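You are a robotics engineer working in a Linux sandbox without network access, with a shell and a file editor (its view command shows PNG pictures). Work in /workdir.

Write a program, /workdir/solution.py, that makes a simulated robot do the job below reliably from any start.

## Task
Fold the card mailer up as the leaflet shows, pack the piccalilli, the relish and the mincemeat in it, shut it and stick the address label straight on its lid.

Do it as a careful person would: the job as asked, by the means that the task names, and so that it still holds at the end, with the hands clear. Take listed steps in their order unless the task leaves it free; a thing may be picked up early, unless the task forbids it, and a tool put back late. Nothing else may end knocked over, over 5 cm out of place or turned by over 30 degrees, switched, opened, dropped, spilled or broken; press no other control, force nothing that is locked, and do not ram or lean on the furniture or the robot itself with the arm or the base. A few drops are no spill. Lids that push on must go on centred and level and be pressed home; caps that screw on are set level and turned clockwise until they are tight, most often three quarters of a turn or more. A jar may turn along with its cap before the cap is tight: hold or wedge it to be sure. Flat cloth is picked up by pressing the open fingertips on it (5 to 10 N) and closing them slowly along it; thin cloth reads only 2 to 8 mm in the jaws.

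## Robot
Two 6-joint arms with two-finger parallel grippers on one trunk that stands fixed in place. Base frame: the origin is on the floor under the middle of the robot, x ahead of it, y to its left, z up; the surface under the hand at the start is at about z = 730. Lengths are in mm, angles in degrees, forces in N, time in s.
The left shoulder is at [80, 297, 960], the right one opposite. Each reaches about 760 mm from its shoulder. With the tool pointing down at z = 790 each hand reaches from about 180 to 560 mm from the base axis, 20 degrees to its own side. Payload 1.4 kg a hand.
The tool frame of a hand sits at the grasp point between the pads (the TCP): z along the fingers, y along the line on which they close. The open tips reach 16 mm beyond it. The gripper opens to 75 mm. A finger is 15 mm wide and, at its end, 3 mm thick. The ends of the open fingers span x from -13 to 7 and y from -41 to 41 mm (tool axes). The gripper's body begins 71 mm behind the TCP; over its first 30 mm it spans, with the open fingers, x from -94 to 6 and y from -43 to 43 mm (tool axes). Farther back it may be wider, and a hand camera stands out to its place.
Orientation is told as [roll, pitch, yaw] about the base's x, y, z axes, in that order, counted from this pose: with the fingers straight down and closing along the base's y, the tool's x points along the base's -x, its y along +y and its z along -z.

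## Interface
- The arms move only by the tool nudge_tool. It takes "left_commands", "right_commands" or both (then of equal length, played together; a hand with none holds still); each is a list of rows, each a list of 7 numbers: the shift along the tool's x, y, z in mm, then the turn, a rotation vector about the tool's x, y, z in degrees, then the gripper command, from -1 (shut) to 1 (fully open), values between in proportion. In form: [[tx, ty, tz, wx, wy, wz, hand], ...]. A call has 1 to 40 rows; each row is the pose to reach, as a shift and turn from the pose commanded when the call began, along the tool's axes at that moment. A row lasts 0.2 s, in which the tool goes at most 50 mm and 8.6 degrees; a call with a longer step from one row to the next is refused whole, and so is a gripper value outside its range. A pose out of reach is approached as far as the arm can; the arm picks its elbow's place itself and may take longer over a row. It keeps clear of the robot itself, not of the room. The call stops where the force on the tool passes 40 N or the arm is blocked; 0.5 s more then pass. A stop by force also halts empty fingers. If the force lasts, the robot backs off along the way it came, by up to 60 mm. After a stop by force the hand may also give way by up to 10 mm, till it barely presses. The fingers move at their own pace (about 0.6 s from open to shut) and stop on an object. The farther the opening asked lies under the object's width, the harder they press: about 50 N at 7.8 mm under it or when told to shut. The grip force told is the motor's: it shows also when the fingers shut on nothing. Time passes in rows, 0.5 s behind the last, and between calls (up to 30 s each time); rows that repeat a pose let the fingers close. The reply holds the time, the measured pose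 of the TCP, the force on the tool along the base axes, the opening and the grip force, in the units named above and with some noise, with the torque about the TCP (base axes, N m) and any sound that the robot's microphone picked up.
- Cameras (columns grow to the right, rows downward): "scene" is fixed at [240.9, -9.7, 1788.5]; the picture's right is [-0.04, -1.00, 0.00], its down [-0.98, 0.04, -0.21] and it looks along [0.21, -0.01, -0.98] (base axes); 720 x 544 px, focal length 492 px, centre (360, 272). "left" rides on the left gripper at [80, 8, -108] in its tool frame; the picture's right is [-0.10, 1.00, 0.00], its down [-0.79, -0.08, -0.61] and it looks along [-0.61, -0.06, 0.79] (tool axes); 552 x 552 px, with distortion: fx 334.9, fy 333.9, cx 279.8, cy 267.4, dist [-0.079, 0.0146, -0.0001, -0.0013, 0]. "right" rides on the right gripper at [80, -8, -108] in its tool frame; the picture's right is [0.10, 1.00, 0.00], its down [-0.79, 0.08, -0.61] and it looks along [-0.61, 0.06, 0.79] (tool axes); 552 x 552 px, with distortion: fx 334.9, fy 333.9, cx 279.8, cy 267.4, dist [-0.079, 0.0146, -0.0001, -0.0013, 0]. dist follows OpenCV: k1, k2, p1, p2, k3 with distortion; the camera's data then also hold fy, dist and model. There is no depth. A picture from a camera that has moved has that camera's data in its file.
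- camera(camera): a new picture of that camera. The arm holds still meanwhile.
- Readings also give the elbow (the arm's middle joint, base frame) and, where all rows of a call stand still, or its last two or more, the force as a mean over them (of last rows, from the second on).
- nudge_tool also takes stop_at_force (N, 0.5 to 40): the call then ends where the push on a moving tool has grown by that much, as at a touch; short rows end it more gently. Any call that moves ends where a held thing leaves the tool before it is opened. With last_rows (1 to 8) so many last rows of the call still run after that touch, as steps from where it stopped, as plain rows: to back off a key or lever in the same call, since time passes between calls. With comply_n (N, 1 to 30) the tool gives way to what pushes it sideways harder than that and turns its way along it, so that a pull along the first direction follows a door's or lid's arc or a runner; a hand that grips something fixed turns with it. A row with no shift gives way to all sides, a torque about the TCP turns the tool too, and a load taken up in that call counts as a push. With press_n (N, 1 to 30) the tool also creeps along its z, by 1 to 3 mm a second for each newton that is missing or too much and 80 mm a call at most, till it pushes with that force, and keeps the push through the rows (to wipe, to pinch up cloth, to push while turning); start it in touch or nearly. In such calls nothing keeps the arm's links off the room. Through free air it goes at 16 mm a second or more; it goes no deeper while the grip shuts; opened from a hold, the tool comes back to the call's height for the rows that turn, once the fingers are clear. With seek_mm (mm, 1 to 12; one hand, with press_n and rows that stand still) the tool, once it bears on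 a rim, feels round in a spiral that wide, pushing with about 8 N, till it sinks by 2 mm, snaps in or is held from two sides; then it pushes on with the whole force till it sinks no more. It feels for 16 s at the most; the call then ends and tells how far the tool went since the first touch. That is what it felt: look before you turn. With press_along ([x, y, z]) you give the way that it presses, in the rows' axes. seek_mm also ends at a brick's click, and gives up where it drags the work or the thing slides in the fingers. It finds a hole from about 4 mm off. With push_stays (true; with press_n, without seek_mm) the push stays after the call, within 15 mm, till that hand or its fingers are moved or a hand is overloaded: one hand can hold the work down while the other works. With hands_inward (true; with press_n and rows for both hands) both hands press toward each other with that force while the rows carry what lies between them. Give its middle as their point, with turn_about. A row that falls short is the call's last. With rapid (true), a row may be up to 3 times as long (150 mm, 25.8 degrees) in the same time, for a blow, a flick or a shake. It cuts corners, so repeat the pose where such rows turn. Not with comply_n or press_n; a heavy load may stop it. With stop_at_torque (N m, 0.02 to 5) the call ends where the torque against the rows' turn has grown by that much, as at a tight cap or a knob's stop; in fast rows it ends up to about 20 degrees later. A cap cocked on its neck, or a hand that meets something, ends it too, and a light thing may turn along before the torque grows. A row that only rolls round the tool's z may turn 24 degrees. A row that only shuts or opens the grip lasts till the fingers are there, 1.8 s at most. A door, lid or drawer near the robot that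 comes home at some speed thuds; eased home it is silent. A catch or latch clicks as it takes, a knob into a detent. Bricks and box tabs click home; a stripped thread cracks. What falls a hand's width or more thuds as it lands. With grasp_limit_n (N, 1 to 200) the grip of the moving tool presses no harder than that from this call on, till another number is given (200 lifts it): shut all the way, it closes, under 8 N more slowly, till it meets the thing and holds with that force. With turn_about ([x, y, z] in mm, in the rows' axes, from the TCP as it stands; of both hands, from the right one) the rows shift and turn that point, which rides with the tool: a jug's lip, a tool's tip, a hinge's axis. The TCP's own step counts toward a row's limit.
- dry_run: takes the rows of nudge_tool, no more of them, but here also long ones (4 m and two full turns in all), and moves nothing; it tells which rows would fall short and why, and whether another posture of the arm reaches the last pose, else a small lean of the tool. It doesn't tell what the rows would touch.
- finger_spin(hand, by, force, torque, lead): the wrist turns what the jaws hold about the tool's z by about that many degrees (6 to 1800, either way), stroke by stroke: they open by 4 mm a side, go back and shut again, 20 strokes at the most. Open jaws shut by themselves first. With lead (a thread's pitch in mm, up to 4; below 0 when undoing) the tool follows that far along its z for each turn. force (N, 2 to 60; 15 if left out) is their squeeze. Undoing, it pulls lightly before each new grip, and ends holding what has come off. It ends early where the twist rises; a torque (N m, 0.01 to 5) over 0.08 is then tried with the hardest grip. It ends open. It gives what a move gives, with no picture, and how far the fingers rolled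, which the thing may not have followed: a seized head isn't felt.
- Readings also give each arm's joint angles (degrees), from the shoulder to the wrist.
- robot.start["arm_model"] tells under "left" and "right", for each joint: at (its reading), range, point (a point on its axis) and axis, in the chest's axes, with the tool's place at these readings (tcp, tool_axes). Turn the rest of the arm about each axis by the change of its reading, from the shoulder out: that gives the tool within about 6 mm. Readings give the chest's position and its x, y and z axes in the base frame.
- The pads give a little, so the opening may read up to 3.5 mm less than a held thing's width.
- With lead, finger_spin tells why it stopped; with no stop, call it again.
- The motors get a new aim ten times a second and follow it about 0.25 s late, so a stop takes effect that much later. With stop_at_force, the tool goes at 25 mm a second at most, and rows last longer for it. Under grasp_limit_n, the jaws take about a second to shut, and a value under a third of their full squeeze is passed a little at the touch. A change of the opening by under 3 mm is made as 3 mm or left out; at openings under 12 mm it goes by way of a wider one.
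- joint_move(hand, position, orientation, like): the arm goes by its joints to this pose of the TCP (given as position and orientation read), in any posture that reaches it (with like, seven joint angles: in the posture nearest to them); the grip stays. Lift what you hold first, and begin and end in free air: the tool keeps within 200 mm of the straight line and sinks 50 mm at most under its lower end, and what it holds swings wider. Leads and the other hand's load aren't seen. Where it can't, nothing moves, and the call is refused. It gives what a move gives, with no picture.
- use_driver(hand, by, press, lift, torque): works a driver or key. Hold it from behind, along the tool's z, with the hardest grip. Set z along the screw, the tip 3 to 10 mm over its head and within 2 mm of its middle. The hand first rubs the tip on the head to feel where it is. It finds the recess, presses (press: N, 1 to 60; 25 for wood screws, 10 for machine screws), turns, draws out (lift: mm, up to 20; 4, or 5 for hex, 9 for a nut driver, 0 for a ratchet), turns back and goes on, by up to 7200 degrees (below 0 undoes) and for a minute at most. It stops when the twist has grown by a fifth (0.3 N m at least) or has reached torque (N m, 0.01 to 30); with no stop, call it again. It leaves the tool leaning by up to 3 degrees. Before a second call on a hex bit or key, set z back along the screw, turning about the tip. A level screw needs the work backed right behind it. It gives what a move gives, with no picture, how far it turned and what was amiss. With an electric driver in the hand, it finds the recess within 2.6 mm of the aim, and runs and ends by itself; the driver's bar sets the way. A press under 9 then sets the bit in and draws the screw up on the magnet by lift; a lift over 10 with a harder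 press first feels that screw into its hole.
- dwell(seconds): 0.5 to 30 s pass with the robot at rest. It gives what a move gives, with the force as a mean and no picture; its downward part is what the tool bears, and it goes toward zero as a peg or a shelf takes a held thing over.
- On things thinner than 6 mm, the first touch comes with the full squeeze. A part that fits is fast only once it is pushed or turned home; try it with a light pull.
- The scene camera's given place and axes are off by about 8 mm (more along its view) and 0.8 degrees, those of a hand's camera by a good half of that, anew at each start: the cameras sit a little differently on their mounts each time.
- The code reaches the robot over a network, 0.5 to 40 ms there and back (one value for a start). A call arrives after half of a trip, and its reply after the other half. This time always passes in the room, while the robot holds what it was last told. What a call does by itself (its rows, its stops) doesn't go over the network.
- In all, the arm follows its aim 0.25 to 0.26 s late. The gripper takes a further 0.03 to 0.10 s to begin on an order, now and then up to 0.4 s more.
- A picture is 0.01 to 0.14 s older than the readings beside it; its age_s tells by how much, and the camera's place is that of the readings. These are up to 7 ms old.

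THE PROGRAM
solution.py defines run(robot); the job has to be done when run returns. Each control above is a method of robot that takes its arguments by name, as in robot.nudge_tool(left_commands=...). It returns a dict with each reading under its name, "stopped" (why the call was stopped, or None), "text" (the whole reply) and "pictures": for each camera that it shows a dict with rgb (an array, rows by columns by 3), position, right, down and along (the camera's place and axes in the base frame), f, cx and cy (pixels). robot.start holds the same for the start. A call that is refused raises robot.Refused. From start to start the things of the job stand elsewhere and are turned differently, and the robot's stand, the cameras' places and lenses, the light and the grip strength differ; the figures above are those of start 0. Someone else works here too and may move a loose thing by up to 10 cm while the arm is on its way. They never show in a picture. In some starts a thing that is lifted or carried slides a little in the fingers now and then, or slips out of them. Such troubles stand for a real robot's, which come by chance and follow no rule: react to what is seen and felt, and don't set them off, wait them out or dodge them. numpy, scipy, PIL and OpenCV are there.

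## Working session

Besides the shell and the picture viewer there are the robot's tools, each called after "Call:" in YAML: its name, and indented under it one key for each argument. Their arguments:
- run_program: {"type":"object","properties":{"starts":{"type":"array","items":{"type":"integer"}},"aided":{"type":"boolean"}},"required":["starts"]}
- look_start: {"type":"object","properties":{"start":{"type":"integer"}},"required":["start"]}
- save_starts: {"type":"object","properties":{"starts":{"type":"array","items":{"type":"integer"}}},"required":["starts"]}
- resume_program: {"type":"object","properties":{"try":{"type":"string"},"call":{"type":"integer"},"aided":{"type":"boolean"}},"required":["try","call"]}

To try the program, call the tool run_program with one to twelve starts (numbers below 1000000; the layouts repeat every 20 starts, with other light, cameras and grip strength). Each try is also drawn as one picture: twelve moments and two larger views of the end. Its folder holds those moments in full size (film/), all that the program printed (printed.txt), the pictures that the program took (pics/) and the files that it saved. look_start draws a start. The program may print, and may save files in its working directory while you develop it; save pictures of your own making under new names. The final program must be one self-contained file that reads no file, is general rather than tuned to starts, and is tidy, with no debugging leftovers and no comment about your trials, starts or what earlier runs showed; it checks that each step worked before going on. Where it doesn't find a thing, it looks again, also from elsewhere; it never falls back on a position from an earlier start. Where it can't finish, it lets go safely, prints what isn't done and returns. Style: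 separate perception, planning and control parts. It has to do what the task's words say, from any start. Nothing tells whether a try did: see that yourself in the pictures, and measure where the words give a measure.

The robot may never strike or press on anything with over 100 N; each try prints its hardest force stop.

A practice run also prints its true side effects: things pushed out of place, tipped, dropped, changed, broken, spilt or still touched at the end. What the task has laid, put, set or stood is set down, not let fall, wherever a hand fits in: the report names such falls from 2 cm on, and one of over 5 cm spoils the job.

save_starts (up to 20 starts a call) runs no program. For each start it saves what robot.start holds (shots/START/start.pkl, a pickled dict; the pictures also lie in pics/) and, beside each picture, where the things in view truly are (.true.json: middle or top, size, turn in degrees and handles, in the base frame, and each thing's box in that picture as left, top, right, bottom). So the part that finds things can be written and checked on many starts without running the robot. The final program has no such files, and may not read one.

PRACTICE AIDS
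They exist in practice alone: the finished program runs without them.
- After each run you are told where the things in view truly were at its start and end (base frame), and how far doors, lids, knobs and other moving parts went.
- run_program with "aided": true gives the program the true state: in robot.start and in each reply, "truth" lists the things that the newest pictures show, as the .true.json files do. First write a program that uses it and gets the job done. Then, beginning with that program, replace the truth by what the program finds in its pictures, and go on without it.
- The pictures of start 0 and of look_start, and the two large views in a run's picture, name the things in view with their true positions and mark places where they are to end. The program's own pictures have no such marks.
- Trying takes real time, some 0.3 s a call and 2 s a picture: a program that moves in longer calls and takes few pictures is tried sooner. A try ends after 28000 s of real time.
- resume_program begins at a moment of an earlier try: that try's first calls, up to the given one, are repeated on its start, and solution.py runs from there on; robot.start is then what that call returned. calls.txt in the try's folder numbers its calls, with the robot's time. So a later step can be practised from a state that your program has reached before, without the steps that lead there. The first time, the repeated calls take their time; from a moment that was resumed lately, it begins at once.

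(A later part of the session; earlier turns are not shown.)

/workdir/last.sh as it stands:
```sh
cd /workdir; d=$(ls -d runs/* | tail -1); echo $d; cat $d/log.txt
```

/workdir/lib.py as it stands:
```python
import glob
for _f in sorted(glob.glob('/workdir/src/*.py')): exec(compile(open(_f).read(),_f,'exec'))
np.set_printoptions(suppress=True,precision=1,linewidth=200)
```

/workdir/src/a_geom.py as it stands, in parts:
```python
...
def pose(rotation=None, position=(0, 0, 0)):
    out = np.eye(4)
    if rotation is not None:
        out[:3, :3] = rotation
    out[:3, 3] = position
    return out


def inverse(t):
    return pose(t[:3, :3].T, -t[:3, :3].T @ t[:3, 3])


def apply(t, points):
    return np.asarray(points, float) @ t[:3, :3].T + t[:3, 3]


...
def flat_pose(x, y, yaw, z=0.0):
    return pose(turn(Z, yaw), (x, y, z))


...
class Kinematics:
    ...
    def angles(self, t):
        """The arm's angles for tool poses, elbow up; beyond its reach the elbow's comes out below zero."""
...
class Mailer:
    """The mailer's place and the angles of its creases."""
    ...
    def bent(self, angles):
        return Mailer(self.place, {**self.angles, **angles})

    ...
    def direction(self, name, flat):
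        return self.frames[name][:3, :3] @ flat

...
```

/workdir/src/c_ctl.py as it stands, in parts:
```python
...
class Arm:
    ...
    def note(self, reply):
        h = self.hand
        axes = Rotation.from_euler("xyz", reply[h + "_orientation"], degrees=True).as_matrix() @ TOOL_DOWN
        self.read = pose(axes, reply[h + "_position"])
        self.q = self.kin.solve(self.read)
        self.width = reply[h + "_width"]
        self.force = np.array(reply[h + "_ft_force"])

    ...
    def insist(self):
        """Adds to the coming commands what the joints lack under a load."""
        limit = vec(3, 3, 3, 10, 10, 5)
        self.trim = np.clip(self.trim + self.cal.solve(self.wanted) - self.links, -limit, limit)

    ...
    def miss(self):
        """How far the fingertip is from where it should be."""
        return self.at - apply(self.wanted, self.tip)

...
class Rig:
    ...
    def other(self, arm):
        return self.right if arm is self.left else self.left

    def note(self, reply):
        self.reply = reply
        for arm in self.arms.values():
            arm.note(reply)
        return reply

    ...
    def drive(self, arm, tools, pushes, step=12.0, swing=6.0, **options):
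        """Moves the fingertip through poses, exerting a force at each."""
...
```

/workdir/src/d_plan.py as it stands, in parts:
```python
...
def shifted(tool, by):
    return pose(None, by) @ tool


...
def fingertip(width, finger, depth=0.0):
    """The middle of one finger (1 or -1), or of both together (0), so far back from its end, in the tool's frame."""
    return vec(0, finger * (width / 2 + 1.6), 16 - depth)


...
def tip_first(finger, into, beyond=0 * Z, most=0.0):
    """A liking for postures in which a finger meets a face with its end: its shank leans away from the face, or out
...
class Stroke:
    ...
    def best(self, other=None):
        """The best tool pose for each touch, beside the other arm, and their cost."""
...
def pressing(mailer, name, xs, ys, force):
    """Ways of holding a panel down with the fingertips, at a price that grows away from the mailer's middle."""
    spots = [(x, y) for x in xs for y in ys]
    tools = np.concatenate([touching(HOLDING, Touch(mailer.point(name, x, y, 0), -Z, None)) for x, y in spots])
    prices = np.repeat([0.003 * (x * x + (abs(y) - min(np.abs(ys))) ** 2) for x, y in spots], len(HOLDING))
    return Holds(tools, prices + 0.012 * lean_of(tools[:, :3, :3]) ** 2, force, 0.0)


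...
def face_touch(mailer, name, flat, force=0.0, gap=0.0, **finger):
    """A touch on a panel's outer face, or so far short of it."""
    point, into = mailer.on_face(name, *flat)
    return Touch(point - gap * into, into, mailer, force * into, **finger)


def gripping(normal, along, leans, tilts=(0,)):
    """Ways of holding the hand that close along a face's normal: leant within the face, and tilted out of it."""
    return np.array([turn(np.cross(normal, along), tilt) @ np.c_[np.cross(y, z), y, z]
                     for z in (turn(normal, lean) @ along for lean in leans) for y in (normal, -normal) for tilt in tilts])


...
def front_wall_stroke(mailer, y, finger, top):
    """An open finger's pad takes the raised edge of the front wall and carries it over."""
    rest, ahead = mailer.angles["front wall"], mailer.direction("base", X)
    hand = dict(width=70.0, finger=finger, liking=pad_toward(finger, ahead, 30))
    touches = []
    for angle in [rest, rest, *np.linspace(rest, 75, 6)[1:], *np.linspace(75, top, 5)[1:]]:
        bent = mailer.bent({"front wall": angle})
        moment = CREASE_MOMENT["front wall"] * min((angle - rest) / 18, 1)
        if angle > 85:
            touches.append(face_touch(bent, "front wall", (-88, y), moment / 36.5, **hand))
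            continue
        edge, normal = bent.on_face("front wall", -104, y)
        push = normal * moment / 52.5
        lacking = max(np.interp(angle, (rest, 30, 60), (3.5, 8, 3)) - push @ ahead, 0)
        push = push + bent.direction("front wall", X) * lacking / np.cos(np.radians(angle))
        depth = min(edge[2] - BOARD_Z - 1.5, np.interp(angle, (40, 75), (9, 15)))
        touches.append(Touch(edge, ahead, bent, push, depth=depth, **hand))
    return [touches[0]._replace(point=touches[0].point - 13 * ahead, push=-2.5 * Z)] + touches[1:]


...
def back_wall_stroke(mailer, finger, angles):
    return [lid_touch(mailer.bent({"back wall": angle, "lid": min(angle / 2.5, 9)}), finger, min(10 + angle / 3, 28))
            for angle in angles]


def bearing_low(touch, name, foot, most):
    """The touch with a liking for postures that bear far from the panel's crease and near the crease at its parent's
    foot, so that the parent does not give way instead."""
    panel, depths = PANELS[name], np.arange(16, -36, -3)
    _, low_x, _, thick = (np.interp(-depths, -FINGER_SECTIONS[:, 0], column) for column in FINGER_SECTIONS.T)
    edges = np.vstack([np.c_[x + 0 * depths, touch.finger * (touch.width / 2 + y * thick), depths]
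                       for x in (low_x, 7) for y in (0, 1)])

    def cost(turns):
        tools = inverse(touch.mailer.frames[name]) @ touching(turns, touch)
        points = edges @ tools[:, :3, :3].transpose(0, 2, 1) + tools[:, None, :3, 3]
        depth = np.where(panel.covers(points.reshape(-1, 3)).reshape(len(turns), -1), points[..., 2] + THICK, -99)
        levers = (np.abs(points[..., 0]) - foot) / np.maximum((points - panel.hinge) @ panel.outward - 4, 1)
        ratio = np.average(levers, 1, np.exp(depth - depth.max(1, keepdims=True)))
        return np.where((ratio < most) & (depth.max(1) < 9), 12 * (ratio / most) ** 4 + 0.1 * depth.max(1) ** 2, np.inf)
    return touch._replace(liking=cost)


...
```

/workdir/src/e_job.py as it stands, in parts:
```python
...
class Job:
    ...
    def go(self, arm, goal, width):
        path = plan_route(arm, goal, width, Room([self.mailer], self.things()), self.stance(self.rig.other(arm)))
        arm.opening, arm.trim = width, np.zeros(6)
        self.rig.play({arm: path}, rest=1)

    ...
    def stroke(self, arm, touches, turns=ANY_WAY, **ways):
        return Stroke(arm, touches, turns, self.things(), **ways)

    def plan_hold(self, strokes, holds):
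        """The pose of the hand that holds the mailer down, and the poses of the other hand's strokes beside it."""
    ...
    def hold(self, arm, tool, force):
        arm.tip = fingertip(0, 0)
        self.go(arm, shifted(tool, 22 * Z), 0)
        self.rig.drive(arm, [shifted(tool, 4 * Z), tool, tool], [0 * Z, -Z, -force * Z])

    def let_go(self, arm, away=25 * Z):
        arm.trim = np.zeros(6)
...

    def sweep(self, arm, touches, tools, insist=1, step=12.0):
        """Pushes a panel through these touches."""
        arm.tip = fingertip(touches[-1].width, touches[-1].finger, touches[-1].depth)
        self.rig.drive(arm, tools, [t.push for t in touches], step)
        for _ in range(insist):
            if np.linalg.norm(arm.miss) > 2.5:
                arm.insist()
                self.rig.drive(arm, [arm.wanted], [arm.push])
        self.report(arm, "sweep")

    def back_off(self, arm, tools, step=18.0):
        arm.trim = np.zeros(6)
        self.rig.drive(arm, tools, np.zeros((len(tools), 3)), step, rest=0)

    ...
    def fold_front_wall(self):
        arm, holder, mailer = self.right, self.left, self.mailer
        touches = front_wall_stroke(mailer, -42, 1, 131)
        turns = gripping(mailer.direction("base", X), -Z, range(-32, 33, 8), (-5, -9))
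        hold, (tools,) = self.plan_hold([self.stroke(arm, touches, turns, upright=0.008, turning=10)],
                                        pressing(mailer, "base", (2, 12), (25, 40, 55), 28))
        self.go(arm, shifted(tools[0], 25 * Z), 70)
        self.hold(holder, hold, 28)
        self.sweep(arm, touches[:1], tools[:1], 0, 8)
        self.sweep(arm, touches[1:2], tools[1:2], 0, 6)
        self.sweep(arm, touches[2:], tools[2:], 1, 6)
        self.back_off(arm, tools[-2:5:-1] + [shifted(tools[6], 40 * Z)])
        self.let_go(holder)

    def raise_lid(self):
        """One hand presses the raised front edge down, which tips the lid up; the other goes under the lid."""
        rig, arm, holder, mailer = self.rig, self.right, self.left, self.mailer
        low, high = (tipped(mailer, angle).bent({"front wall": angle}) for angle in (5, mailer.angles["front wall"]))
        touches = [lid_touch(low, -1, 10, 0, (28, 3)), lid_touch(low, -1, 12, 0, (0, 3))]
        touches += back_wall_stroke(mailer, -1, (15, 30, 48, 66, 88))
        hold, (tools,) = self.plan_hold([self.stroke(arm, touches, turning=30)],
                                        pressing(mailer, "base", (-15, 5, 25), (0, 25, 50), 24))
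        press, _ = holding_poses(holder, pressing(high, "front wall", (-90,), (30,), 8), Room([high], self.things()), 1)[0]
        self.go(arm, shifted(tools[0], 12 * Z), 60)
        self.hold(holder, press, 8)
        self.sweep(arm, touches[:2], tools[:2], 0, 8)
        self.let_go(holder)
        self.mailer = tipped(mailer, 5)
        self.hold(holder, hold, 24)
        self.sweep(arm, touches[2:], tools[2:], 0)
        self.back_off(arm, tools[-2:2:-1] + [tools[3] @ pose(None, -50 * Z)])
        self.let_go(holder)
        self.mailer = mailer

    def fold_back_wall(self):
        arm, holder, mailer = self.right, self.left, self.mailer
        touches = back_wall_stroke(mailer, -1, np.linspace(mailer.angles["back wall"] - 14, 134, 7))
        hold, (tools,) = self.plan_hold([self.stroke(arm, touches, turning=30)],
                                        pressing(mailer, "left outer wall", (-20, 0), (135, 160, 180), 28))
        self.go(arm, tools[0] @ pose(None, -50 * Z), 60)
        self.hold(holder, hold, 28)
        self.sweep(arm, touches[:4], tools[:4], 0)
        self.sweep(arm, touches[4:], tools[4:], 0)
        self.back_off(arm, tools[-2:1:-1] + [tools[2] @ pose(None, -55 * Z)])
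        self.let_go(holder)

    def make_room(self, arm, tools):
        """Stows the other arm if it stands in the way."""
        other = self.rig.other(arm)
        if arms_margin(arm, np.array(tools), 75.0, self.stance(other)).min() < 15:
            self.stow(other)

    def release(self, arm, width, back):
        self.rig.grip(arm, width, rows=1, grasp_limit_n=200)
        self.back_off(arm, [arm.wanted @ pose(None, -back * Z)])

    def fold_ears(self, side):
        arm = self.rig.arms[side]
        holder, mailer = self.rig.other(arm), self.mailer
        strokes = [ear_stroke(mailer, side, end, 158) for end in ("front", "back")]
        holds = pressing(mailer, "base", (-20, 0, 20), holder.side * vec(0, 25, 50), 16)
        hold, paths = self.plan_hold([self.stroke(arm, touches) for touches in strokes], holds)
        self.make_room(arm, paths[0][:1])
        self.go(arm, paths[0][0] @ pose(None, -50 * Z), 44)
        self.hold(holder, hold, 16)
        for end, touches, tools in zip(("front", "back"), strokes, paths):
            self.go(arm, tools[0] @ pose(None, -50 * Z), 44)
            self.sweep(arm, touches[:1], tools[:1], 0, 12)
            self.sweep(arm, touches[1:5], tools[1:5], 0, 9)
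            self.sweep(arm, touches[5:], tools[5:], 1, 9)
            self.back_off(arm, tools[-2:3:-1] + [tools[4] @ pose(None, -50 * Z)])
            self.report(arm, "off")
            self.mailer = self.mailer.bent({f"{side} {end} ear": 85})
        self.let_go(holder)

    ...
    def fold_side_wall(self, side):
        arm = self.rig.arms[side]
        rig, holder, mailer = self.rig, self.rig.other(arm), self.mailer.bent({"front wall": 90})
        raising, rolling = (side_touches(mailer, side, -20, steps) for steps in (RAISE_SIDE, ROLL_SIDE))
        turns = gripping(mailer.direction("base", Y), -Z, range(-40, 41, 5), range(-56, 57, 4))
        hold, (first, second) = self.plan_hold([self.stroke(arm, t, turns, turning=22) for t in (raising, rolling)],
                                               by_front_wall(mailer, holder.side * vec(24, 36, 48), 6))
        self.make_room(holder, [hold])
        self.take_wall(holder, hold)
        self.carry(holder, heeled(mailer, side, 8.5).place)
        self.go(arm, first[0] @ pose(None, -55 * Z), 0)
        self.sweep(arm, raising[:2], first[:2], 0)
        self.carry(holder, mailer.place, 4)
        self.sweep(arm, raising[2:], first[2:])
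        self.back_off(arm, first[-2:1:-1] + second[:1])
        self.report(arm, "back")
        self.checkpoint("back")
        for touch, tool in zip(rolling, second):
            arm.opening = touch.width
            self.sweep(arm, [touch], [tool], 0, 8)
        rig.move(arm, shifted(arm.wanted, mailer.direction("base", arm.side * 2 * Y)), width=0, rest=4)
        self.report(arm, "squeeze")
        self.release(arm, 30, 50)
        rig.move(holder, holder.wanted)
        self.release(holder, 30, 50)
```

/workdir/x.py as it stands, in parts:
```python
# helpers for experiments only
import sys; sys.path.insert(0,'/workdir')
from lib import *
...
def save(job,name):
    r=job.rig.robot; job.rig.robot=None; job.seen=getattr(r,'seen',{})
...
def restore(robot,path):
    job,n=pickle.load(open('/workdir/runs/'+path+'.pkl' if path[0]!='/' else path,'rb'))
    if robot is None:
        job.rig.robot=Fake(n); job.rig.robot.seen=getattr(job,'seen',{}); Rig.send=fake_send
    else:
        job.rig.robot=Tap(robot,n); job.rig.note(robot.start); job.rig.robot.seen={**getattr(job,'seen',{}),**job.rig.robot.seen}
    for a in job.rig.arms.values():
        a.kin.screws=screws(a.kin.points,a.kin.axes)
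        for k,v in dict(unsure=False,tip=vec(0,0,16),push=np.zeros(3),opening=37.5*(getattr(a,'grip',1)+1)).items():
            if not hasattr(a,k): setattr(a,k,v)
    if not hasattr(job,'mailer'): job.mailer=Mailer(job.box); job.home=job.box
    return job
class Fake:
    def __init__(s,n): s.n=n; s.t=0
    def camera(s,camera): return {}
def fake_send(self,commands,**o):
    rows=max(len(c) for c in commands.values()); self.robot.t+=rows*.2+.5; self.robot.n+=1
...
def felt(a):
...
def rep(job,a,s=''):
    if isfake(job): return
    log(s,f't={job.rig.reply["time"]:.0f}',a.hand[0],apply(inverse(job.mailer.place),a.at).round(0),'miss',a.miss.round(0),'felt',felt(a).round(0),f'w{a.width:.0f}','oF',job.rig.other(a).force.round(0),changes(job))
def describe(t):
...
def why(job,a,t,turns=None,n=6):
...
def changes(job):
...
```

```bash
cd /workdir && cat > solution.py <<'EOF'
import sys; sys.path.insert(0,'/workdir')
from x import *
def run(robot):
    job=self=restore(robot,'035_start2/l'); rig=job.rig
    arm, holder, mailer = self.right, self.left, self.mailer
    touches = front_wall_stroke(mailer, -42, 1, 131)
    turns = gripping(mailer.direction("base", X), -Z, range(-32, 33, 8), (-5, -9))
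    hold, (tools,) = self.plan_hold([self.stroke(arm, touches, turns, upright=0.008, turning=10)],
                                    pressing(mailer, "base", (10, 18), (25, 40, 55), 28))
    self.make_room(arm,tools[:1])
    self.go(arm, shifted(tools[0], 25 * Z), 70)
    self.hold(holder, hold, 28)
    self.sweep(arm, touches[:1], tools[:1], 0, 8)
    self.sweep(arm, touches[1:2], tools[1:2], 0, 6)
    self.sweep(arm, touches[2:6], tools[2:6], 0, 6)
    for dw in (0,0,5,30):
        self.sweep(arm, touches[6:], tools[6:], 0, 6)
        if dw and robot: rig.note(rig.robot.dwell(seconds=dw)); rep(job,arm,'dwell')
        self.back_off(arm, tools[-2:5:-1] + [shifted(tools[6], -14*X)],9); rep(job,arm,'  rest')
    self.let_go(holder)
if __name__=='__main__': run(None)
EOF
python solution.py
```

```text
   hold l 16 0/30/-90
   push r 0 91/5/1 91/9/59
```

Call:
resume_program:
  try: "035_start2"
  call: 87
  aided: true

```text
start 2: the program ran to its end; ended at 313 s after 18 calls; force stops 0; side effects: parcel front is still touched; picture: runs/050_start2/film.png
truly, at the start (base frame, mm): card mailer middle [347.0, -30.0, 740.0], turned -90.0 degrees; piccalilli middle [340.0, 287.0, 758.0], turned 177.0 degrees; card mailer inside top [351.0, -30.0, 742.0], turned -90.0 degrees; relish middle [282.0, 208.0, 758.0], turned -91.0 degrees; mincemeat middle [600.0, 274.0, 758.0], turned -96.0 degrees; address label middle [461.0, -365.0, 814.0], turned -90.0 degrees; card mailer left inner wall middle [348.0, 147.0, 740.0], turned to -0.0 degrees (shut 90.0, open 0.0); card mailer right outer wall middle [346.0, -147.0, 740.0], turned to 0.0 degrees (shut 90.0, open 0.0); card mailer right front ear middle [270.0, -139.0, 740.0], turned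 to -0.0 degrees (shut 90.0, open 0.0); card mailer front wall middle [269.0, -29.0, 740.0], turned to 0.0 degrees (shut 90.0, open 0.0); card mailer right wall top middle [346.0, -177.0, 740.0], turned to -0.0 degrees (shut 90.0, open 0.0); card mailer left wall top middle [348.0, 118.0, 740.0], turned to -0.0 degrees (shut 90.0, open 0.0); card mailer right inner wall middle [346.0, -206.0, 740.0], turned to -0.0 degrees (shut 90.0, open 0.0); card mailer right back ear middle [423.0, -140.0, 740.0], turned to 0.0 degrees (shut 90.0, open 0.0); card mailer left outer wall middle [347.0, 88.0, 740.0], turned to 0.0 degrees (shut 90.0, open 0.0); card mailer back wall middle [425.0, -30.0, 740.0], turned to -0.0 degrees (shut 90.0, open 0.0)
truly, at the end (base frame, mm): card mailer middle [348.0, -29.0, 740.0], turned -90.0 degrees; card mailer inside top [352.0, -29.0, 742.0], turned -90.0 degrees; relish middle [282.0, 208.0, 758.0], turned -91.0 degrees; mincemeat middle [600.0, 274.0, 758.0], turned -96.0 degrees; address label middle [461.0, -365.0, 814.0], turned -90.0 degrees; card mailer front wall middle [280.0, -29.0, 761.0], turned to 52.5 degrees (shut 90.0, open 0.0); card mailer left outer wall middle [347.0, 89.0, 741.0], turned to 0.1 degrees (shut 90.0, open 0.0); card mailer right front ear middle [281.0, -139.0, 760.0], turned to -0.9 degrees (shut 90.0, open 0.0); card mailer left back ear middle [419.0, 81.0, 754.0], turned to 0.0 degrees (shut 90.0, open 0.0); card mailer back wall middle [422.0, -28.0, 755.0], turned to 33.1 degrees (shut 90.0, open 0.0); parcel project board middle [414.0, -30.0, 734.0], turned -90.0 degrees; card mailer right outer wall middle [349.0, -146.0, 740.0], turned to 0.0 degrees (shut 90.0, open 0.0); card mailer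 left wall top middle [347.0, 119.0, 741.0], turned to -0.0 degrees (shut 90.0, open 0.0); card mailer left front ear middle [280.0, 80.0, 760.0], turned to -0.9 degrees (shut 90.0, open 0.0); card mailer right wall top middle [349.0, -176.0, 740.0], turned to -0.0 degrees (shut 90.0, open 0.0); card mailer left inner wall middle [346.0, 148.0, 741.0], turned to -0.0 degrees (shut 90.0, open 0.0)
truly, parts that move: card mailer left inner wall turns from 90 (shut) to 0 (open) degrees: -0 at the start, -0 to -0 on the way, -0 at the end; card mailer right outer wall turns from 90 (shut) to 0 (open) degrees: 0 at the start, 0 to 0 on the way, 0 at the end; card mailer right front ear turns from 90 (shut) to 0 (open) degrees: -0 at the start, -5.9 to 0.1 on the way, -0.9 at the end; card mailer front wall turns from 90 (shut) to 0 (open) degrees: 0 at the start, 0 to 138.1 on the way, 52.5 at the end; card mailer right wall top turns from 90 (shut) to 0 (open) degrees: -0 at the start, -0 to -0 on the way, -0 at the end; card mailer left wall top turns from 90 (shut) to 0 (open) degrees: -0 at the start, -0 to -0 on the way, -0 at the end; card mailer right inner wall turns from 90 (shut) to 0 (open) degrees: -0 at the start, -0 to -0 on the way, -0 at the end; card mailer right back ear turns from 90 (shut) to 0 (open) degrees: 0 at the start, 0 to 0 on the way, -0 at the end
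```

```bash
sh /workdir/last.sh
```

```text
runs/050_start2
   hold l 16 0/30/-90
   push r 0 91/5/1 91/9/59
sweep t=249 r [-121.  -44.    5.] miss [-3. -2. -1.] felt [ 0.  0. -2.] w70 oF [-1.  1. 30.] M[348,-29,740] y-89 t0 bw=33 fw=10
sweep t=251 r [-109.  -47.    4.] miss [-4. -5. -1.] felt [ 4.  1. -0.] w70 oF [-1.  1. 30.] 
sweep t=253 r [-91. -49.  43.] miss [-11.  -7.  -1.] felt [6. 1. 2.] w70 oF [-1.  0. 32.] fw=53
sweep t=256 r [-24. -44.  31.] miss [ 7. -2.  3.] felt [ 5.  1. -6.] w70 oF [-1.  0. 30.] fw=138 lfe=-6 rfe=-6
  rest t=258 r [-84. -43.  31.] miss [-3. -3. -3.] felt [0. 0. 2.] w70 oF [-1.  1. 31.] fw=72
sweep t=261 r [ 12. -33.  30.] miss [42. 10.  2.] felt [ 0. -0. -1.] w70 oF [-2.  1. 30.] fw=71
  rest t=264 r [-75. -42.  32.] miss [ 6. -2. -2.] felt [-1.  1.  1.] w70 oF [-2.  1. 30.] fw=54
sweep t=266 r [ 12. -33.  31.] miss [42. 10.  3.] felt [-0. -0. -1.] w70 oF [-1.  1. 30.] fw=55
dwell t=272 r [ 12. -33.  30.] miss [42. 10.  2.] felt [-0. -0. -1.] w70 oF [-1.  1. 30.] 
  rest t=274 r [-76. -43.  32.] miss [ 5. -3. -2.] felt [-1.  1.  1.] w70 oF [-1.  1. 31.] fw=53
sweep t=277 r [ 16. -31.  32.] miss [46. 11.  4.] felt [-0. -0. -1.] w70 oF [-0. -0. 30.] fw=55
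dwell t=308 r [ 16. -31.  32.] miss [46. 11.  4.] felt [-0. -0. -1.] w70 oF [-1. -0. 30.] 
  rest t=310 r [-76. -43.  32.] miss [ 5. -4. -2.] felt [-1.  1.  1.] w70 oF [-0.  2. 31.] fw=53
```

```bash
cd /workdir && python - <<'EOF'
s=open('solution.py').read()
s=s.replace("self.sweep(arm, touches[2:6], tools[2:6], 0, 6)","self.sweep(arm, touches[2:7], tools[2:7], 0, 6)")
s=s.replace("self.sweep(arm, touches[6:], tools[6:], 0, 6)","self.sweep(arm, touches[7:], tools[7:], 0, 6)")
s=s.replace("tools[-2:5:-1] + [shifted(tools[6], -14*X)]","tools[-2:6:-1] + [shifted(tools[7], -18*X-4*Z)]")
open('solution.py','w').write(s)
EOF
cat > t.py <<'EOF'
from x import *
job=restore(None,'035_start2/l')
for t in front_wall_stroke(job.mailer,-42,1,131): print(round(t.mailer.angles['front wall']),apply(inverse(job.mailer.place),t.point),round(t.depth),t.push)
EOF
python t.py
```

```text
10 [-116.5  -42.     5.7] 7 [-0.  -0.  -2.5]
10 [-103.5  -42.     5.7] 7 [ 3.5  0.  -0.6]
23 [-100.5  -42.    17.3] 9 [6.4 0.1 1.3]
36 [-95.  -42.   27.9] 9 [7.  0.1 1. ]
49 [-87.2 -42.   37. ] 11 [4.9 0.  2. ]
62 [-77.6 -42.   44.1] 13 [4.4 0.  2.3]
75 [-66.5 -42.   48.8] 15 [4.8 0.  1.3]
89 [-53.6 -42.   35. ] 0 [7.1 0.1 0.1]
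103 [-44.8 -42.   34.4] 0 [ 6.9  0.1 -1.6]
117 [-36.3 -42.   31.7] 0 [ 6.3  0.1 -3.2]
131 [-28.7 -42.   27. ] 0 [ 5.4  0.1 -4.7]
```

Call:
resume_program:
  try: "035_start2"
  call: 87
  aided: true

```text
start 2: the program ran to its end; ended at 312 s after 18 calls; force stops 0; side effects: parcel front is still touched; picture: runs/051_start2/film.png
truly, at the start (base frame, mm): card mailer middle [347.0, -30.0, 740.0], turned -90.0 degrees; piccalilli middle [340.0, 287.0, 758.0], turned 177.0 degrees; card mailer inside top [351.0, -30.0, 742.0], turned -90.0 degrees; relish middle [282.0, 208.0, 758.0], turned -91.0 degrees; mincemeat middle [600.0, 274.0, 758.0], turned -96.0 degrees; address label middle [461.0, -365.0, 814.0], turned -90.0 degrees; card mailer left inner wall middle [348.0, 147.0, 740.0], turned to -0.0 degrees (shut 90.0, open 0.0); card mailer right outer wall middle [346.0, -147.0, 740.0], turned to 0.0 degrees (shut 90.0, open 0.0); card mailer right front ear middle [270.0, -139.0, 740.0], turned to -0.0 degrees (shut 90.0, open 0.0); card mailer front wall middle [269.0, -29.0, 740.0], turned to 0.0 degrees (shut 90.0, open 0.0); card mailer right wall top middle [346.0, -177.0, 740.0], turned to -0.0 degrees (shut 90.0, open 0.0); card mailer left wall top middle [348.0, 118.0, 740.0], turned to -0.0 degrees (shut 90.0, open 0.0); card mailer right inner wall middle [346.0, -206.0, 740.0], turned to -0.0 degrees (shut 90.0, open 0.0); card mailer right back ear middle [423.0, -140.0, 740.0], turned to 0.0 degrees (shut 90.0, open 0.0); card mailer left outer wall middle [347.0, 88.0, 740.0], turned to 0.0 degrees (shut 90.0, open 0.0); card mailer back wall middle [425.0, -30.0, 740.0], turned to -0.0 degrees (shut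 90.0, open 0.0)
truly, at the end (base frame, mm): card mailer middle [348.0, -29.0, 740.0], turned -89.0 degrees; card mailer inside top [352.0, -29.0, 742.0], turned -89.0 degrees; relish middle [282.0, 208.0, 758.0], turned -91.0 degrees; mincemeat middle [600.0, 274.0, 758.0], turned -96.0 degrees; address label middle [461.0, -365.0, 814.0], turned -90.0 degrees; card mailer front wall middle [282.0, -30.0, 762.0], turned to 55.7 degrees (shut 90.0, open 0.0); card mailer left outer wall middle [347.0, 89.0, 741.0], turned to 0.1 degrees (shut 90.0, open 0.0); card mailer right front ear middle [283.0, -139.0, 761.0], turned to -1.0 degrees (shut 90.0, open 0.0); card mailer left back ear middle [419.0, 82.0, 754.0], turned to 0.0 degrees (shut 90.0, open 0.0); card mailer back wall middle [422.0, -28.0, 755.0], turned to 33.3 degrees (shut 90.0, open 0.0); card mailer right outer wall middle [349.0, -146.0, 740.0], turned to 0.0 degrees (shut 90.0, open 0.0); parcel project board middle [414.0, -30.0, 734.0], turned -90.0 degrees; card mailer left front ear middle [281.0, 80.0, 761.0], turned to -1.0 degrees (shut 90.0, open 0.0); card mailer left wall top middle [347.0, 118.0, 741.0], turned to -0.0 degrees (shut 90.0, open 0.0); card mailer right wall top middle [349.0, -176.0, 740.0], turned to -0.0 degrees (shut 90.0, open 0.0); card mailer left inner wall middle [346.0, 147.0, 741.0], turned to -0.0 degrees (shut 90.0, open 0.0)
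truly, parts that move: card mailer left inner wall turns from 90 (shut) to 0 (open) degrees: -0 at the start, -0 to -0 on the way, -0 at the end; card mailer right outer wall turns from 90 (shut) to 0 (open) degrees: 0 at the start, 0 to 0 on the way, 0 at the end; card mailer right front ear turns from 90 (shut) to 0 (open) degrees: -0 at the start, -3.7 to 0.1 on the way, -1 at the end; card mailer front wall turns from 90 (shut) to 0 (open) degrees: 0 at the start, 0 to 136.7 on the way, 55.7 at the end; card mailer right wall top turns from 90 (shut) to 0 (open) degrees: -0 at the start, -0 to -0 on the way, -0 at the end; card mailer left wall top turns from 90 (shut) to 0 (open) degrees: -0 at the start, -0 to -0 on the way, -0 at the end; card mailer right inner wall turns from 90 (shut) to 0 (open) degrees: -0 at the start, -0 to -0 on the way, -0 at the end; card mailer right back ear turns from 90 (shut) to 0 (open) degrees: 0 at the start, 0 to 0 on the way, -0 at the end
```

```bash
sh /workdir/last.sh
```

```text
runs/051_start2
   hold l 16 0/30/-90
   push r 0 91/5/1 91/9/59
sweep t=250 r [-121.  -44.    5.] miss [-3. -2. -1.] felt [ 0.  0. -2.] w70 oF [ 0.  0. 30.] M[348,-29,740] y-89 t0 bw=33 fw=10
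sweep t=251 r [-109.  -48.    4.] miss [-3. -6. -1.] felt [ 4.  1. -1.] w70 oF [-0.  1. 30.] 
sweep t=254 r [-73. -49.  55.] miss [-5. -7.  6.] felt [ 6.  1. -3.] w70 oF [ 0.  0. 31.] fw=75
sweep t=256 r [-27. -41.  29.] miss [3. 1. 1.] felt [ 5.  0. -5.] w70 oF [-0.  1. 30.] fw=137 lfe=-4 rfe=-4
  rest t=258 r [-77. -44.  28.] miss [-3. -2. -3.] felt [0. 0. 2.] w70 oF [-0.  0. 31.] fw=71
sweep t=261 r [ 11. -34.  29.] miss [41.  9.  1.] felt [ 0. -0. -1.] w70 oF [-0.  1. 30.] 
  rest t=263 r [-70. -45.  29.] miss [ 4. -3. -2.] felt [-0.  1.  1.] w70 oF [ 0.  1. 31.] fw=58
sweep t=266 r [ 12. -33.  30.] miss [42.  9.  2.] felt [-0. -0. -1.] w70 oF [-1.  1. 30.] 
dwell t=271 r [ 13. -33.  31.] miss [43. 10.  2.] felt [-0. -0. -1.] w70 oF [-0.  1. 30.] 
  rest t=273 r [-71. -46.  29.] miss [ 2. -5. -2.] felt [-0.  1.  1.] w70 oF [-0.  1. 31.] fw=56
sweep t=276 r [ 14. -33.  31.] miss [44. 10.  3.] felt [-0. -0. -1.] w70 oF [ 0. -0. 30.] 
dwell t=307 r [ 14. -33.  31.] miss [44. 10.  3.] felt [-0. -0. -1.] w70 oF [-0. -0. 30.] 
  rest t=309 r [-71. -47.  29.] miss [ 2. -6. -2.] felt [-0.  1.  1.] w70 oF [ 0.  1. 31.] 
```

```bash
cd /workdir && python - <<'EOF'
s=open('solution.py').read()
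s=s.replace("        self.sweep(arm, touches[7:], tools[7:], 0, 6)","""        arm.tip=fingertip(70,1)
        for t,tool in zip(touches[7:]+touches[-1:]*2,tools[7:]+[shifted(tools[-1],2*X-2*Z)]*2):
            rig.drive(arm,[tool],[t.push*0.5],6); rep(job,arm,'  s'); arm.insist()""").replace("(0,0,5,30)","(0,5,30)")
open('solution.py','w').write(s)
s=open('x.py').read()
s=s.replace(""",f'w{a.width:.0f}','oF',job.rig.other(a).force.round(0),changes(job))""",""",f'w{a.width:.0f}',changes(job))""")
s=s.replace("apply(inverse(job.mailer.place),a.at).round(0),'miss',a.miss.round(0),'felt',felt(a).round(0)","I(apply(inverse(job.mailer.place),a.at)),'m',I(a.miss),'F',I(felt(a))")
s+="\ndef I(v): return ','.join(str(int(round(x))) for x in v)\n"
open('x.py','w').write(s)
EOF
python solution.py
```

```text
   hold l 16 0/30/-90
   push r 0 91/5/1 91/9/59
```

Call:
resume_program:
  try: "035_start2"
  call: 87
  aided: true

```text
start 2: the program ran to its end; ended at 319 s after 31 calls; force stops 0; side effects: none; picture: runs/052_start2/film.png
truly, at the start (base frame, mm): card mailer middle [347.0, -30.0, 740.0], turned -90.0 degrees; piccalilli middle [340.0, 287.0, 758.0], turned 177.0 degrees; card mailer inside top [351.0, -30.0, 742.0], turned -90.0 degrees; relish middle [282.0, 208.0, 758.0], turned -91.0 degrees; mincemeat middle [600.0, 274.0, 758.0], turned -96.0 degrees; address label middle [461.0, -365.0, 814.0], turned -90.0 degrees; card mailer left inner wall middle [348.0, 147.0, 740.0], turned to -0.0 degrees (shut 90.0, open 0.0); card mailer right outer wall middle [346.0, -147.0, 740.0], turned to 0.0 degrees (shut 90.0, open 0.0); card mailer right front ear middle [270.0, -139.0, 740.0], turned to -0.0 degrees (shut 90.0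, open 0.0); card mailer front wall middle [269.0, -29.0, 740.0], turned to 0.0 degrees (shut 90.0, open 0.0); card mailer right wall top middle [346.0, -177.0, 740.0], turned to -0.0 degrees (shut 90.0, open 0.0); card mailer left wall top middle [348.0, 118.0, 740.0], turned to -0.0 degrees (shut 90.0, open 0.0); card mailer right inner wall middle [346.0, -206.0, 740.0], turned to -0.0 degrees (shut 90.0, open 0.0); card mailer right back ear middle [423.0, -140.0, 740.0], turned to 0.0 degrees (shut 90.0, open 0.0); card mailer left outer wall middle [347.0, 88.0, 740.0], turned to 0.0 degrees (shut 90.0, open 0.0); card mailer back wall middle [425.0, -30.0, 740.0], turned to -0.0 degrees (shut 90.0, open 0.0)
truly, at the end (base frame, mm): card mailer middle [349.0, -29.0, 740.0], turned -89.0 degrees; card mailer inside top [353.0, -29.0, 742.0], turned -89.0 degrees; relish middle [282.0, 208.0, 758.0], turned -91.0 degrees; mincemeat middle [601.0, 274.0, 758.0], turned -96.0 degrees; address label middle [461.0, -365.0, 814.0], turned -90.0 degrees; card mailer front wall middle [292.0, -30.0, 766.0], turned to 78.9 degrees (shut 90.0, open 0.0); card mailer left outer wall middle [347.0, 88.0, 741.0], turned to 0.1 degrees (shut 90.0, open 0.0); card mailer right front ear middle [293.0, -140.0, 765.0], turned to -1.2 degrees (shut 90.0, open 0.0); card mailer left back ear middle [420.0, 81.0, 754.0], turned to 0.0 degrees (shut 90.0, open 0.0); card mailer left front ear middle [291.0, 80.0, 765.0], turned to -1.2 degrees (shut 90.0, open 0.0); card mailer back wall middle [423.0, -28.0, 755.0], turned to 33.3 degrees (shut 90.0, open 0.0); parcel project board middle [414.0, -30.0, 734.0], turned -90.0 degrees; card mailer right outer wall middle [350.0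, -147.0, 740.0], turned to 0.0 degrees (shut 90.0, open 0.0); card mailer left wall top middle [347.0, 118.0, 741.0], turned to -0.0 degrees (shut 90.0, open 0.0); card mailer right wall top middle [351.0, -177.0, 740.0], turned to -0.0 degrees (shut 90.0, open 0.0); card mailer left inner wall middle [346.0, 147.0, 741.0], turned to -0.0 degrees (shut 90.0, open 0.0)
truly, parts that move: card mailer left inner wall turns from 90 (shut) to 0 (open) degrees: -0 at the start, -0 to -0 on the way, -0 at the end; card mailer right outer wall turns from 90 (shut) to 0 (open) degrees: 0 at the start, 0 to 0 on the way, 0 at the end; card mailer right front ear turns from 90 (shut) to 0 (open) degrees: -0 at the start, -7 to 0.1 on the way, -1.2 at the end; card mailer front wall turns from 90 (shut) to 0 (open) degrees: 0 at the start, 0 to 138.1 on the way, 78.9 at the end; card mailer right wall top turns from 90 (shut) to 0 (open) degrees: -0 at the start, -0 to -0 on the way, -0 at the end; card mailer left wall top turns from 90 (shut) to 0 (open) degrees: -0 at the start, -0 to -0 on the way, -0 at the end; card mailer right inner wall turns from 90 (shut) to 0 (open) degrees: -0 at the start, -0 to -0 on the way, -0 at the end; card mailer right back ear turns from 90 (shut) to 0 (open) degrees: 0 at the start, 0 to 0 on the way, -0 at the end
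```

```bash
sh /workdir/last.sh
```

```text
runs/052_start2
   hold l 16 0/30/-90
   push r 0 91/5/1 91/9/59
sweep t=250 r -121,-44,5 m -3,-2,-1 F 0,0,-2 w70 M[348,-29,740] y-89 t0 bw=33 fw=10
sweep t=251 r -109,-48,5 m -4,-6,-1 F 4,1,0 w70 
sweep t=254 r -71,-49,55 m -3,-7,6 F 5,1,-3 w70 fw=77
  s t=255 r -60,-46,39 m -5,-4,4 F 4,1,-3 w70 fw=88
  s t=256 r -47,-45,36 m -1,-3,1 F 4,1,-5 w70 fw=107
  s t=257 r -38,-45,32 m 0,-3,0 F 4,2,-6 w70 fw=122
  s t=258 r -31,-45,27 m -1,-3,-1 F 3,2,-6 w70 fw=135
  s t=259 r -30,-45,26 m -2,-3,0 F 3,2,-6 w70 fw=137 lfe=-4 rfe=-4
  s t=260 r -30,-46,25 m -2,-4,-1 F 4,2,-6 w70 fw=138 lfe=-7 rfe=-7
  rest t=262 r -76,-44,28 m -3,-3,-3 F 0,0,2 w70 fw=75
  s t=264 r -49,-41,36 m 6,2,1 F 3,0,0 w70 fw=104
  s t=265 r -44,-40,35 m 3,2,0 F 2,0,-1 w70 fw=112
  s t=266 r -39,-40,33 m -1,2,0 F 2,-1,-1 w70 fw=120
  s t=267 r -32,-40,29 m -2,2,1 F 2,-1,-3 w70 fw=131
  s t=268 r -31,-40,27 m -3,2,1 F 3,-1,-3 w70 fw=135
  s t=269 r -31,-40,27 m -3,2,1 F 3,-1,-4 w70 
dwell t=274 r -31,-40,27 m -3,2,1 F 3,-1,-4 w70 
  rest t=276 r -77,-45,27 m -3,-4,-4 F 0,0,2 w70 fw=78
  s t=278 r -47,-39,36 m 8,3,1 F 3,0,0 w70 fw=106
  s t=279 r -44,-39,35 m 3,3,0 F 2,-1,0 w70 fw=111
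  s t=280 r -39,-38,34 m -1,4,1 F 2,-1,-1 w70 fw=118
  s t=281 r -33,-38,29 m -3,4,1 F 2,-2,-3 w70 fw=130
  s t=282 r -31,-39,27 m -2,3,1 F 3,-2,-3 w70 fw=134
  s t=283 r -30,-38,27 m -2,4,1 F 4,-3,-4 w70 fw=135
dwell t=314 r -30,-39,27 m -2,3,1 F 4,-2,-4 w70 M[349,-29,740]
  rest t=316 r -76,-44,29 m -3,-3,-2 F 0,0,1 w70 fw=79
```

```bash
cd /workdir && python - <<'EOF'
s=open('src/e_job.py').read()
a=s.index('    def sweep('); b=s.index('    def back_off(')
s=s[:a]+'''    def reach(self, arm, touches, tools, step=12.0):
        """Moves a finger through these touches."""
        arm.tip, arm.opening = fingertip(touches[-1].width, touches[-1].finger, touches[-1].depth), touches[-1].width
        self.rig.drive(arm, tools, [t.push for t in touches], step)

    def sweep(self, arm, touches, tools, step=9.0):
        """Pushes a panel through these touches, as hard as it takes to keep to the way."""
        for touch, tool in zip(touches, tools):
            self.reach(arm, [touch], [tool], step)
            self.report(arm, " s")
            if np.linalg.norm(arm.miss) > 2:
                arm.insist()

    def set_crease(self, arm, seconds):
        """Holds a fold for a while, so that it springs back less."""
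        self.rig.drive(arm, [arm.wanted], [arm.push])
        self.rig.note(self.rig.robot.dwell(seconds=seconds))
        self.report(arm, "set")

'''+s[b:]
s=s.replace('''        self.go(arm, shifted(tools[0], 25 * Z), 70)
        self.hold(holder, hold, 28)
        self.sweep(arm, touches[:1], tools[:1], 0, 8)
        self.sweep(arm, touches[1:2], tools[1:2], 0, 6)
        self.sweep(arm, touches[2:], tools[2:], 1, 6)
''','''        self.make_room(arm, tools[:1])
        self.go(arm, shifted(tools[0], 25 * Z), 70)
        self.hold(holder, hold, 28)
        self.reach(arm, touches[:1], tools[:1], 8)
        self.reach(arm, touches[1:2], tools[1:2], 6)
        self.reach(arm, touches[2:6], tools[2:6], 6)
        self.sweep(arm, touches[6:], tools[6:], 6)
        self.set_crease(arm, 10)
''').replace("front_wall_stroke(mailer, -42, 1, 131)","front_wall_stroke(mailer, -42, 1, 141)").replace('pressing(mailer, "base", (2, 12), (25, 40, 55), 28)','pressing(mailer, "base", (12, 20), (25, 40, 55), 28)')
s=s.replace("self.sweep(arm, touches[:2], tools[:2], 0, 8)","self.reach(arm, touches[:2], tools[:2], 8)").replace("self.sweep(arm, touches[2:], tools[2:], 0)","self.reach(arm, touches[2:], tools[2:])")
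s=s.replace('''        self.sweep(arm, touches[:4], tools[:4], 0)
        self.sweep(arm, touches[4:], tools[4:], 0)
''','''        self.reach(arm, touches[:4], tools[:4])
        self.sweep(arm, touches[4:], tools[4:], 12)
        self.set_crease(arm, 14)
''').replace("- 14, 134, 7)","- 14, 146, 8)")
s=s.replace('''            self.sweep(arm, touches[:1], tools[:1], 0, 12)
            self.sweep(arm, touches[1:5], tools[1:5], 0, 9)
            self.sweep(arm, touches[5:], tools[5:], 1, 9)
''','''            self.reach(arm, touches[:1], tools[:1])
            self.reach(arm, touches[1:5], tools[1:5], 9)
            self.sweep(arm, touches[5:], tools[5:])
            self.set_crease(arm, 3)
''')
s=s.replace("self.sweep(arm, raising[:2], first[:2], 0)","self.reach(arm, raising[:2], first[:2])")
s=s.replace('''            arm.opening = touch.width
            self.sweep(arm, [touch], [tool], 0, 8)
''','''            self.reach(arm, [touch], [tool], 8)
            self.report(arm, "roll")
''')
open('src/e_job.py','w').write(s)
s=open('src/d_plan.py').read()
s=s.replace('(-88, y), moment / 36.5, **hand)','(-88, y), moment / 52.5, **hand)').replace("*np.linspace(75, top, 5)[1:]]","*np.linspace(75, top, 6)[1:]]")
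open('src/d_plan.py','w').write(s)
s=open('x.py').read()
s=s.replace("    def camera(s,camera): return {}","    def camera(s,camera): return {}\n    def dwell(s,seconds): s.t+=seconds; s.n+=1")
s=s.replace("Rig.send=fake_send","Rig.send=fake_send; Rig.note=lambda s,r: r")
open('x.py','w').write(s)
EOF
cat > solution.py <<'EOF'
import sys; sys.path.insert(0,'/workdir')
from x import *
def run(robot):
    job=self=restore(robot,'035_start2/l'); rig=job.rig
    job.fold_front_wall(); job.observe({'front wall':82}); save(job,'f')
    job.fold_back_wall(); job.observe({'back wall':80}); save(job,'b')
    job.fold_ears('right'); job.observe(); save(job,'r')
    job.fold_ears('left'); job.observe(); save(job,'c')
if __name__=='__main__': run(None)
EOF
time python solution.py
```

```text
   hold l 16 0/30/-90
   push r 0 91/5/1 91/9/59
SAVED f workdir 104Traceback (most recent call last):
  File "/workdir/solution.py", line 9, in <module>
    if __name__=='__main__': run(None)
                             ~~~^^^^^^
  File "/workdir/solution.py", line 6, in run
    job.fold_back_wall(); job.observe({'back wall':80}); save(job,'b')
    ~~~~~~~~~~~~~~~~~~^^
  File "/workdir/src/e_job.py", line 165, in fold_back_wall
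    hold, (tools,) = self.plan_hold([self.stroke(arm, touches, turning=30)],
                                     ~~~~~~~~~~~^^^^^^^^^^^^^^^^^^^^^^^^^^
  File "/workdir/src/e_job.py", line 49, in stroke
    return Stroke(arm, touches, turns, self.things(), **ways)
  File "/workdir/src/d_plan.py", line 223, in __init__
    raise Trouble(f"the {arm.hand} hand has no room at {np.round(touch.point)}")
lib.Trouble: the right hand has no room at [ 258. -105.  817.]

real	0m2.545s
user	0m2.115s
sys	0m0.308s
```

```bash
cd /workdir && cat > t.py <<'EOF'
from x import *
job=restore(None,'/tmp/fake_f.pkl')
t=back_wall_stroke(job.mailer,-1,[146])[0]; why(job,job.right,t,n=4)
job.things=lambda: np.array([[900.,0,0]])
for xy in ((320,-30),(350,-30),(375,20),(375,-155),(410,-60),(445,-60)):
  for start in (46,70):
    m=Mailer(flat_pose(*xy,0,CARD_Z),{'front wall':82,'back wall':start}); arm=job.right
    ts=[]
    for a,g in ((start,12),(start+15,0),(95,0),(115,0),(130,0),(145,0)):
        b=m.bent({'back wall':a})
        ts.append(face_touch(b,'lid',(135,-66),3,g,liking=tip_first(0,b.direction('back wall',Z),most=0.3)))
    try:
        tools,c=job.stroke(arm,ts).best(); job.note(str((xy,start)),arm,c,tools)
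    except Trouble as e: print(xy,start,e)
EOF
python t.py
```

```text
[ 257.5 -104.6  817.5] liked 26 reach 0 room 0
   140/45/100 slack 1 [  28.    4.  159.    0.   47. -104.] fing -10 rest -13 plat -5 platball 71 body [55.] ball [124.]
   140/58/100 slack -1 [  21.   12.  161.  -10.   33. -109.] fing -11 rest -15 plat -7 platball 56 body [35.] ball [112.]
   120/45/80 slack -8 [ 39.  -0. 168. -25.  62. -71.] fing -11 rest -13 plat -5 platball 56 body [54.] ball [120.]
   100/45/60 slack -10 [ 52.   1. 170. -35.  84. -45.] fing -11 rest -12 plat -4 platball 52 body [48.] ball [114.]
   ((320, -30), 46) r 156 -20/45/120 -0/45/120 -0/22/120 -0/12/120 0/0/0
   ((320, -30), 70) r 5 -20/32/120 -20/22/140 -20/12/120 -20/0/0
   ((350, -30), 46) r 236 -40/58/100 -40/45/120 -40/32/120 -40/22/120 -40/12/120
   ((350, -30), 70) r 6 -20/32/120 -20/22/120 -20/12/120 -20/0/0
   ((375, 20), 46) r 437 -40/58/100 -20/58/100 -20/32/120 -20/22/120 -20/12/120
   ((375, 20), 70) r 8 -20/58/100 -20/32/120 -20/22/120 -20/12/120 -20/0/0
(375, -155) 46 the right hand has no room at [ 494. -221.  791.]
   ((375, -155), 70) r 26 -0/45/100 0/32/120 -0/22/120 -0/12/120
(410, -60) 46 the right hand has no room at [ 529. -126.  791.]
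   ((410, -60), 70) r 22 -40/58/100 -20/58/100 0/32/100 0/22/100 0/12/100 -0/12/120
(445, -60) 46 the right hand has no room at [ 564. -126.  791.]
   ((445, -60), 70) r 303 -100/58/100 -80/58/100 -80/32/120 -80/22/120 -80/12/120
```

```bash
cd /workdir && python - <<'EOF'
s=open('src/d_plan.py').read()
s=s.replace('''def bearing_low(''','''def lid_push(mailer, y, top):
    """The shut fingers push the raised lid from behind, near its crease, and so fold the back wall."""
    rest, touches = mailer.angles["back wall"], []
    for angle in [rest, *np.linspace(rest, top, int((top - rest) / 14) + 2)[1:]]:
        bent = mailer.bent({"back wall": angle})
        liking = tip_first(0, bent.direction("lid", Z), most=0.3)
        touch = face_touch(bent, "lid", (135, y), (angle - rest) / 28, 0 if touches else 12, liking=liking)
        touches.append(touch)
    return touches


def bearing_low(''')
open('src/d_plan.py','w').write(s)
s=open('src/e_job.py').read()
a=s.index('    def fold_back_wall('); b=s.index('    def make_room(')
s=s[:a]+'''    def fold_back_wall(self):
        arm, holder, mailer = self.right, self.left, self.mailer
        lifting = back_wall_stroke(mailer, -1, np.linspace(mailer.angles["back wall"] - 14, 125, 7))
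        pushing = lid_push(mailer.bent({"back wall": 64}), -66, 145)
        hold, (first, second) = self.plan_hold([self.stroke(arm, touches, turning=30) for touches in (lifting, pushing)],
                                               pressing(mailer, "left outer wall", (-20, 0), (160, 180), 28))
        self.go(arm, first[0] @ pose(None, -50 * Z), 60)
        self.hold(holder, hold, 28)
        self.reach(arm, lifting[:4], first[:4])
        self.sweep(arm, lifting[4:], first[4:], 12)
        self.set_crease(arm, 4)
        self.back_off(arm, first[-2:1:-1] + [first[2] @ pose(None, -55 * Z)])
        self.report(arm, "off")
        self.mailer = pushing[0].mailer
        self.go(arm, second[0] @ pose(None, -40 * Z), 0)
        self.reach(arm, pushing[:1], second[:1])
        self.sweep(arm, pushing[1:], second[1:])
        self.set_crease(arm, 14)
        self.back_off(arm, second[-2::-1] + [second[0] @ pose(None, -40 * Z)])
        self.let_go(holder)

'''+s[b:]
open('src/e_job.py','w').write(s)
EOF
time python solution.py
```

```text
   hold l 16 0/30/-90
   push r 0 91/5/1 91/9/59
SAVED f workdir 104
   hold l 42 -0/10/-120
   push r 0 0/58/60 20/45/80 40/45/80 60/45/80 80/45/80 80/45/60
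   push r 0 -20/58/100 -20/45/120 -20/22/120 -20/12/120 -20/0/0
SAVED b workdir 126
   hold l 36 60/10/-30
   push r 0 -60/32/80 -60/45/80 -60/32/80 -80/32/80 -80/22/100 -80/32/100
   push r 0 -20/22/140 -20/32/140 -40/32/100 -40/22/80 -60/22/100 -80/22/80 -80/32/80
SAVED r workdir 150
   hold r 35 90/20/90
   push l 0 60/22/-60 60/22/-40 60/22/-60 40/22/-80 60/22/-80 60/32/-80
   push l 0 20/22/-140 20/32/-140 40/32/-120 40/22/-80 60/22/-80 60/32/-80
SAVED c workdir 174
real	0m18.483s
user	0m17.663s
sys	0m0.774s
```

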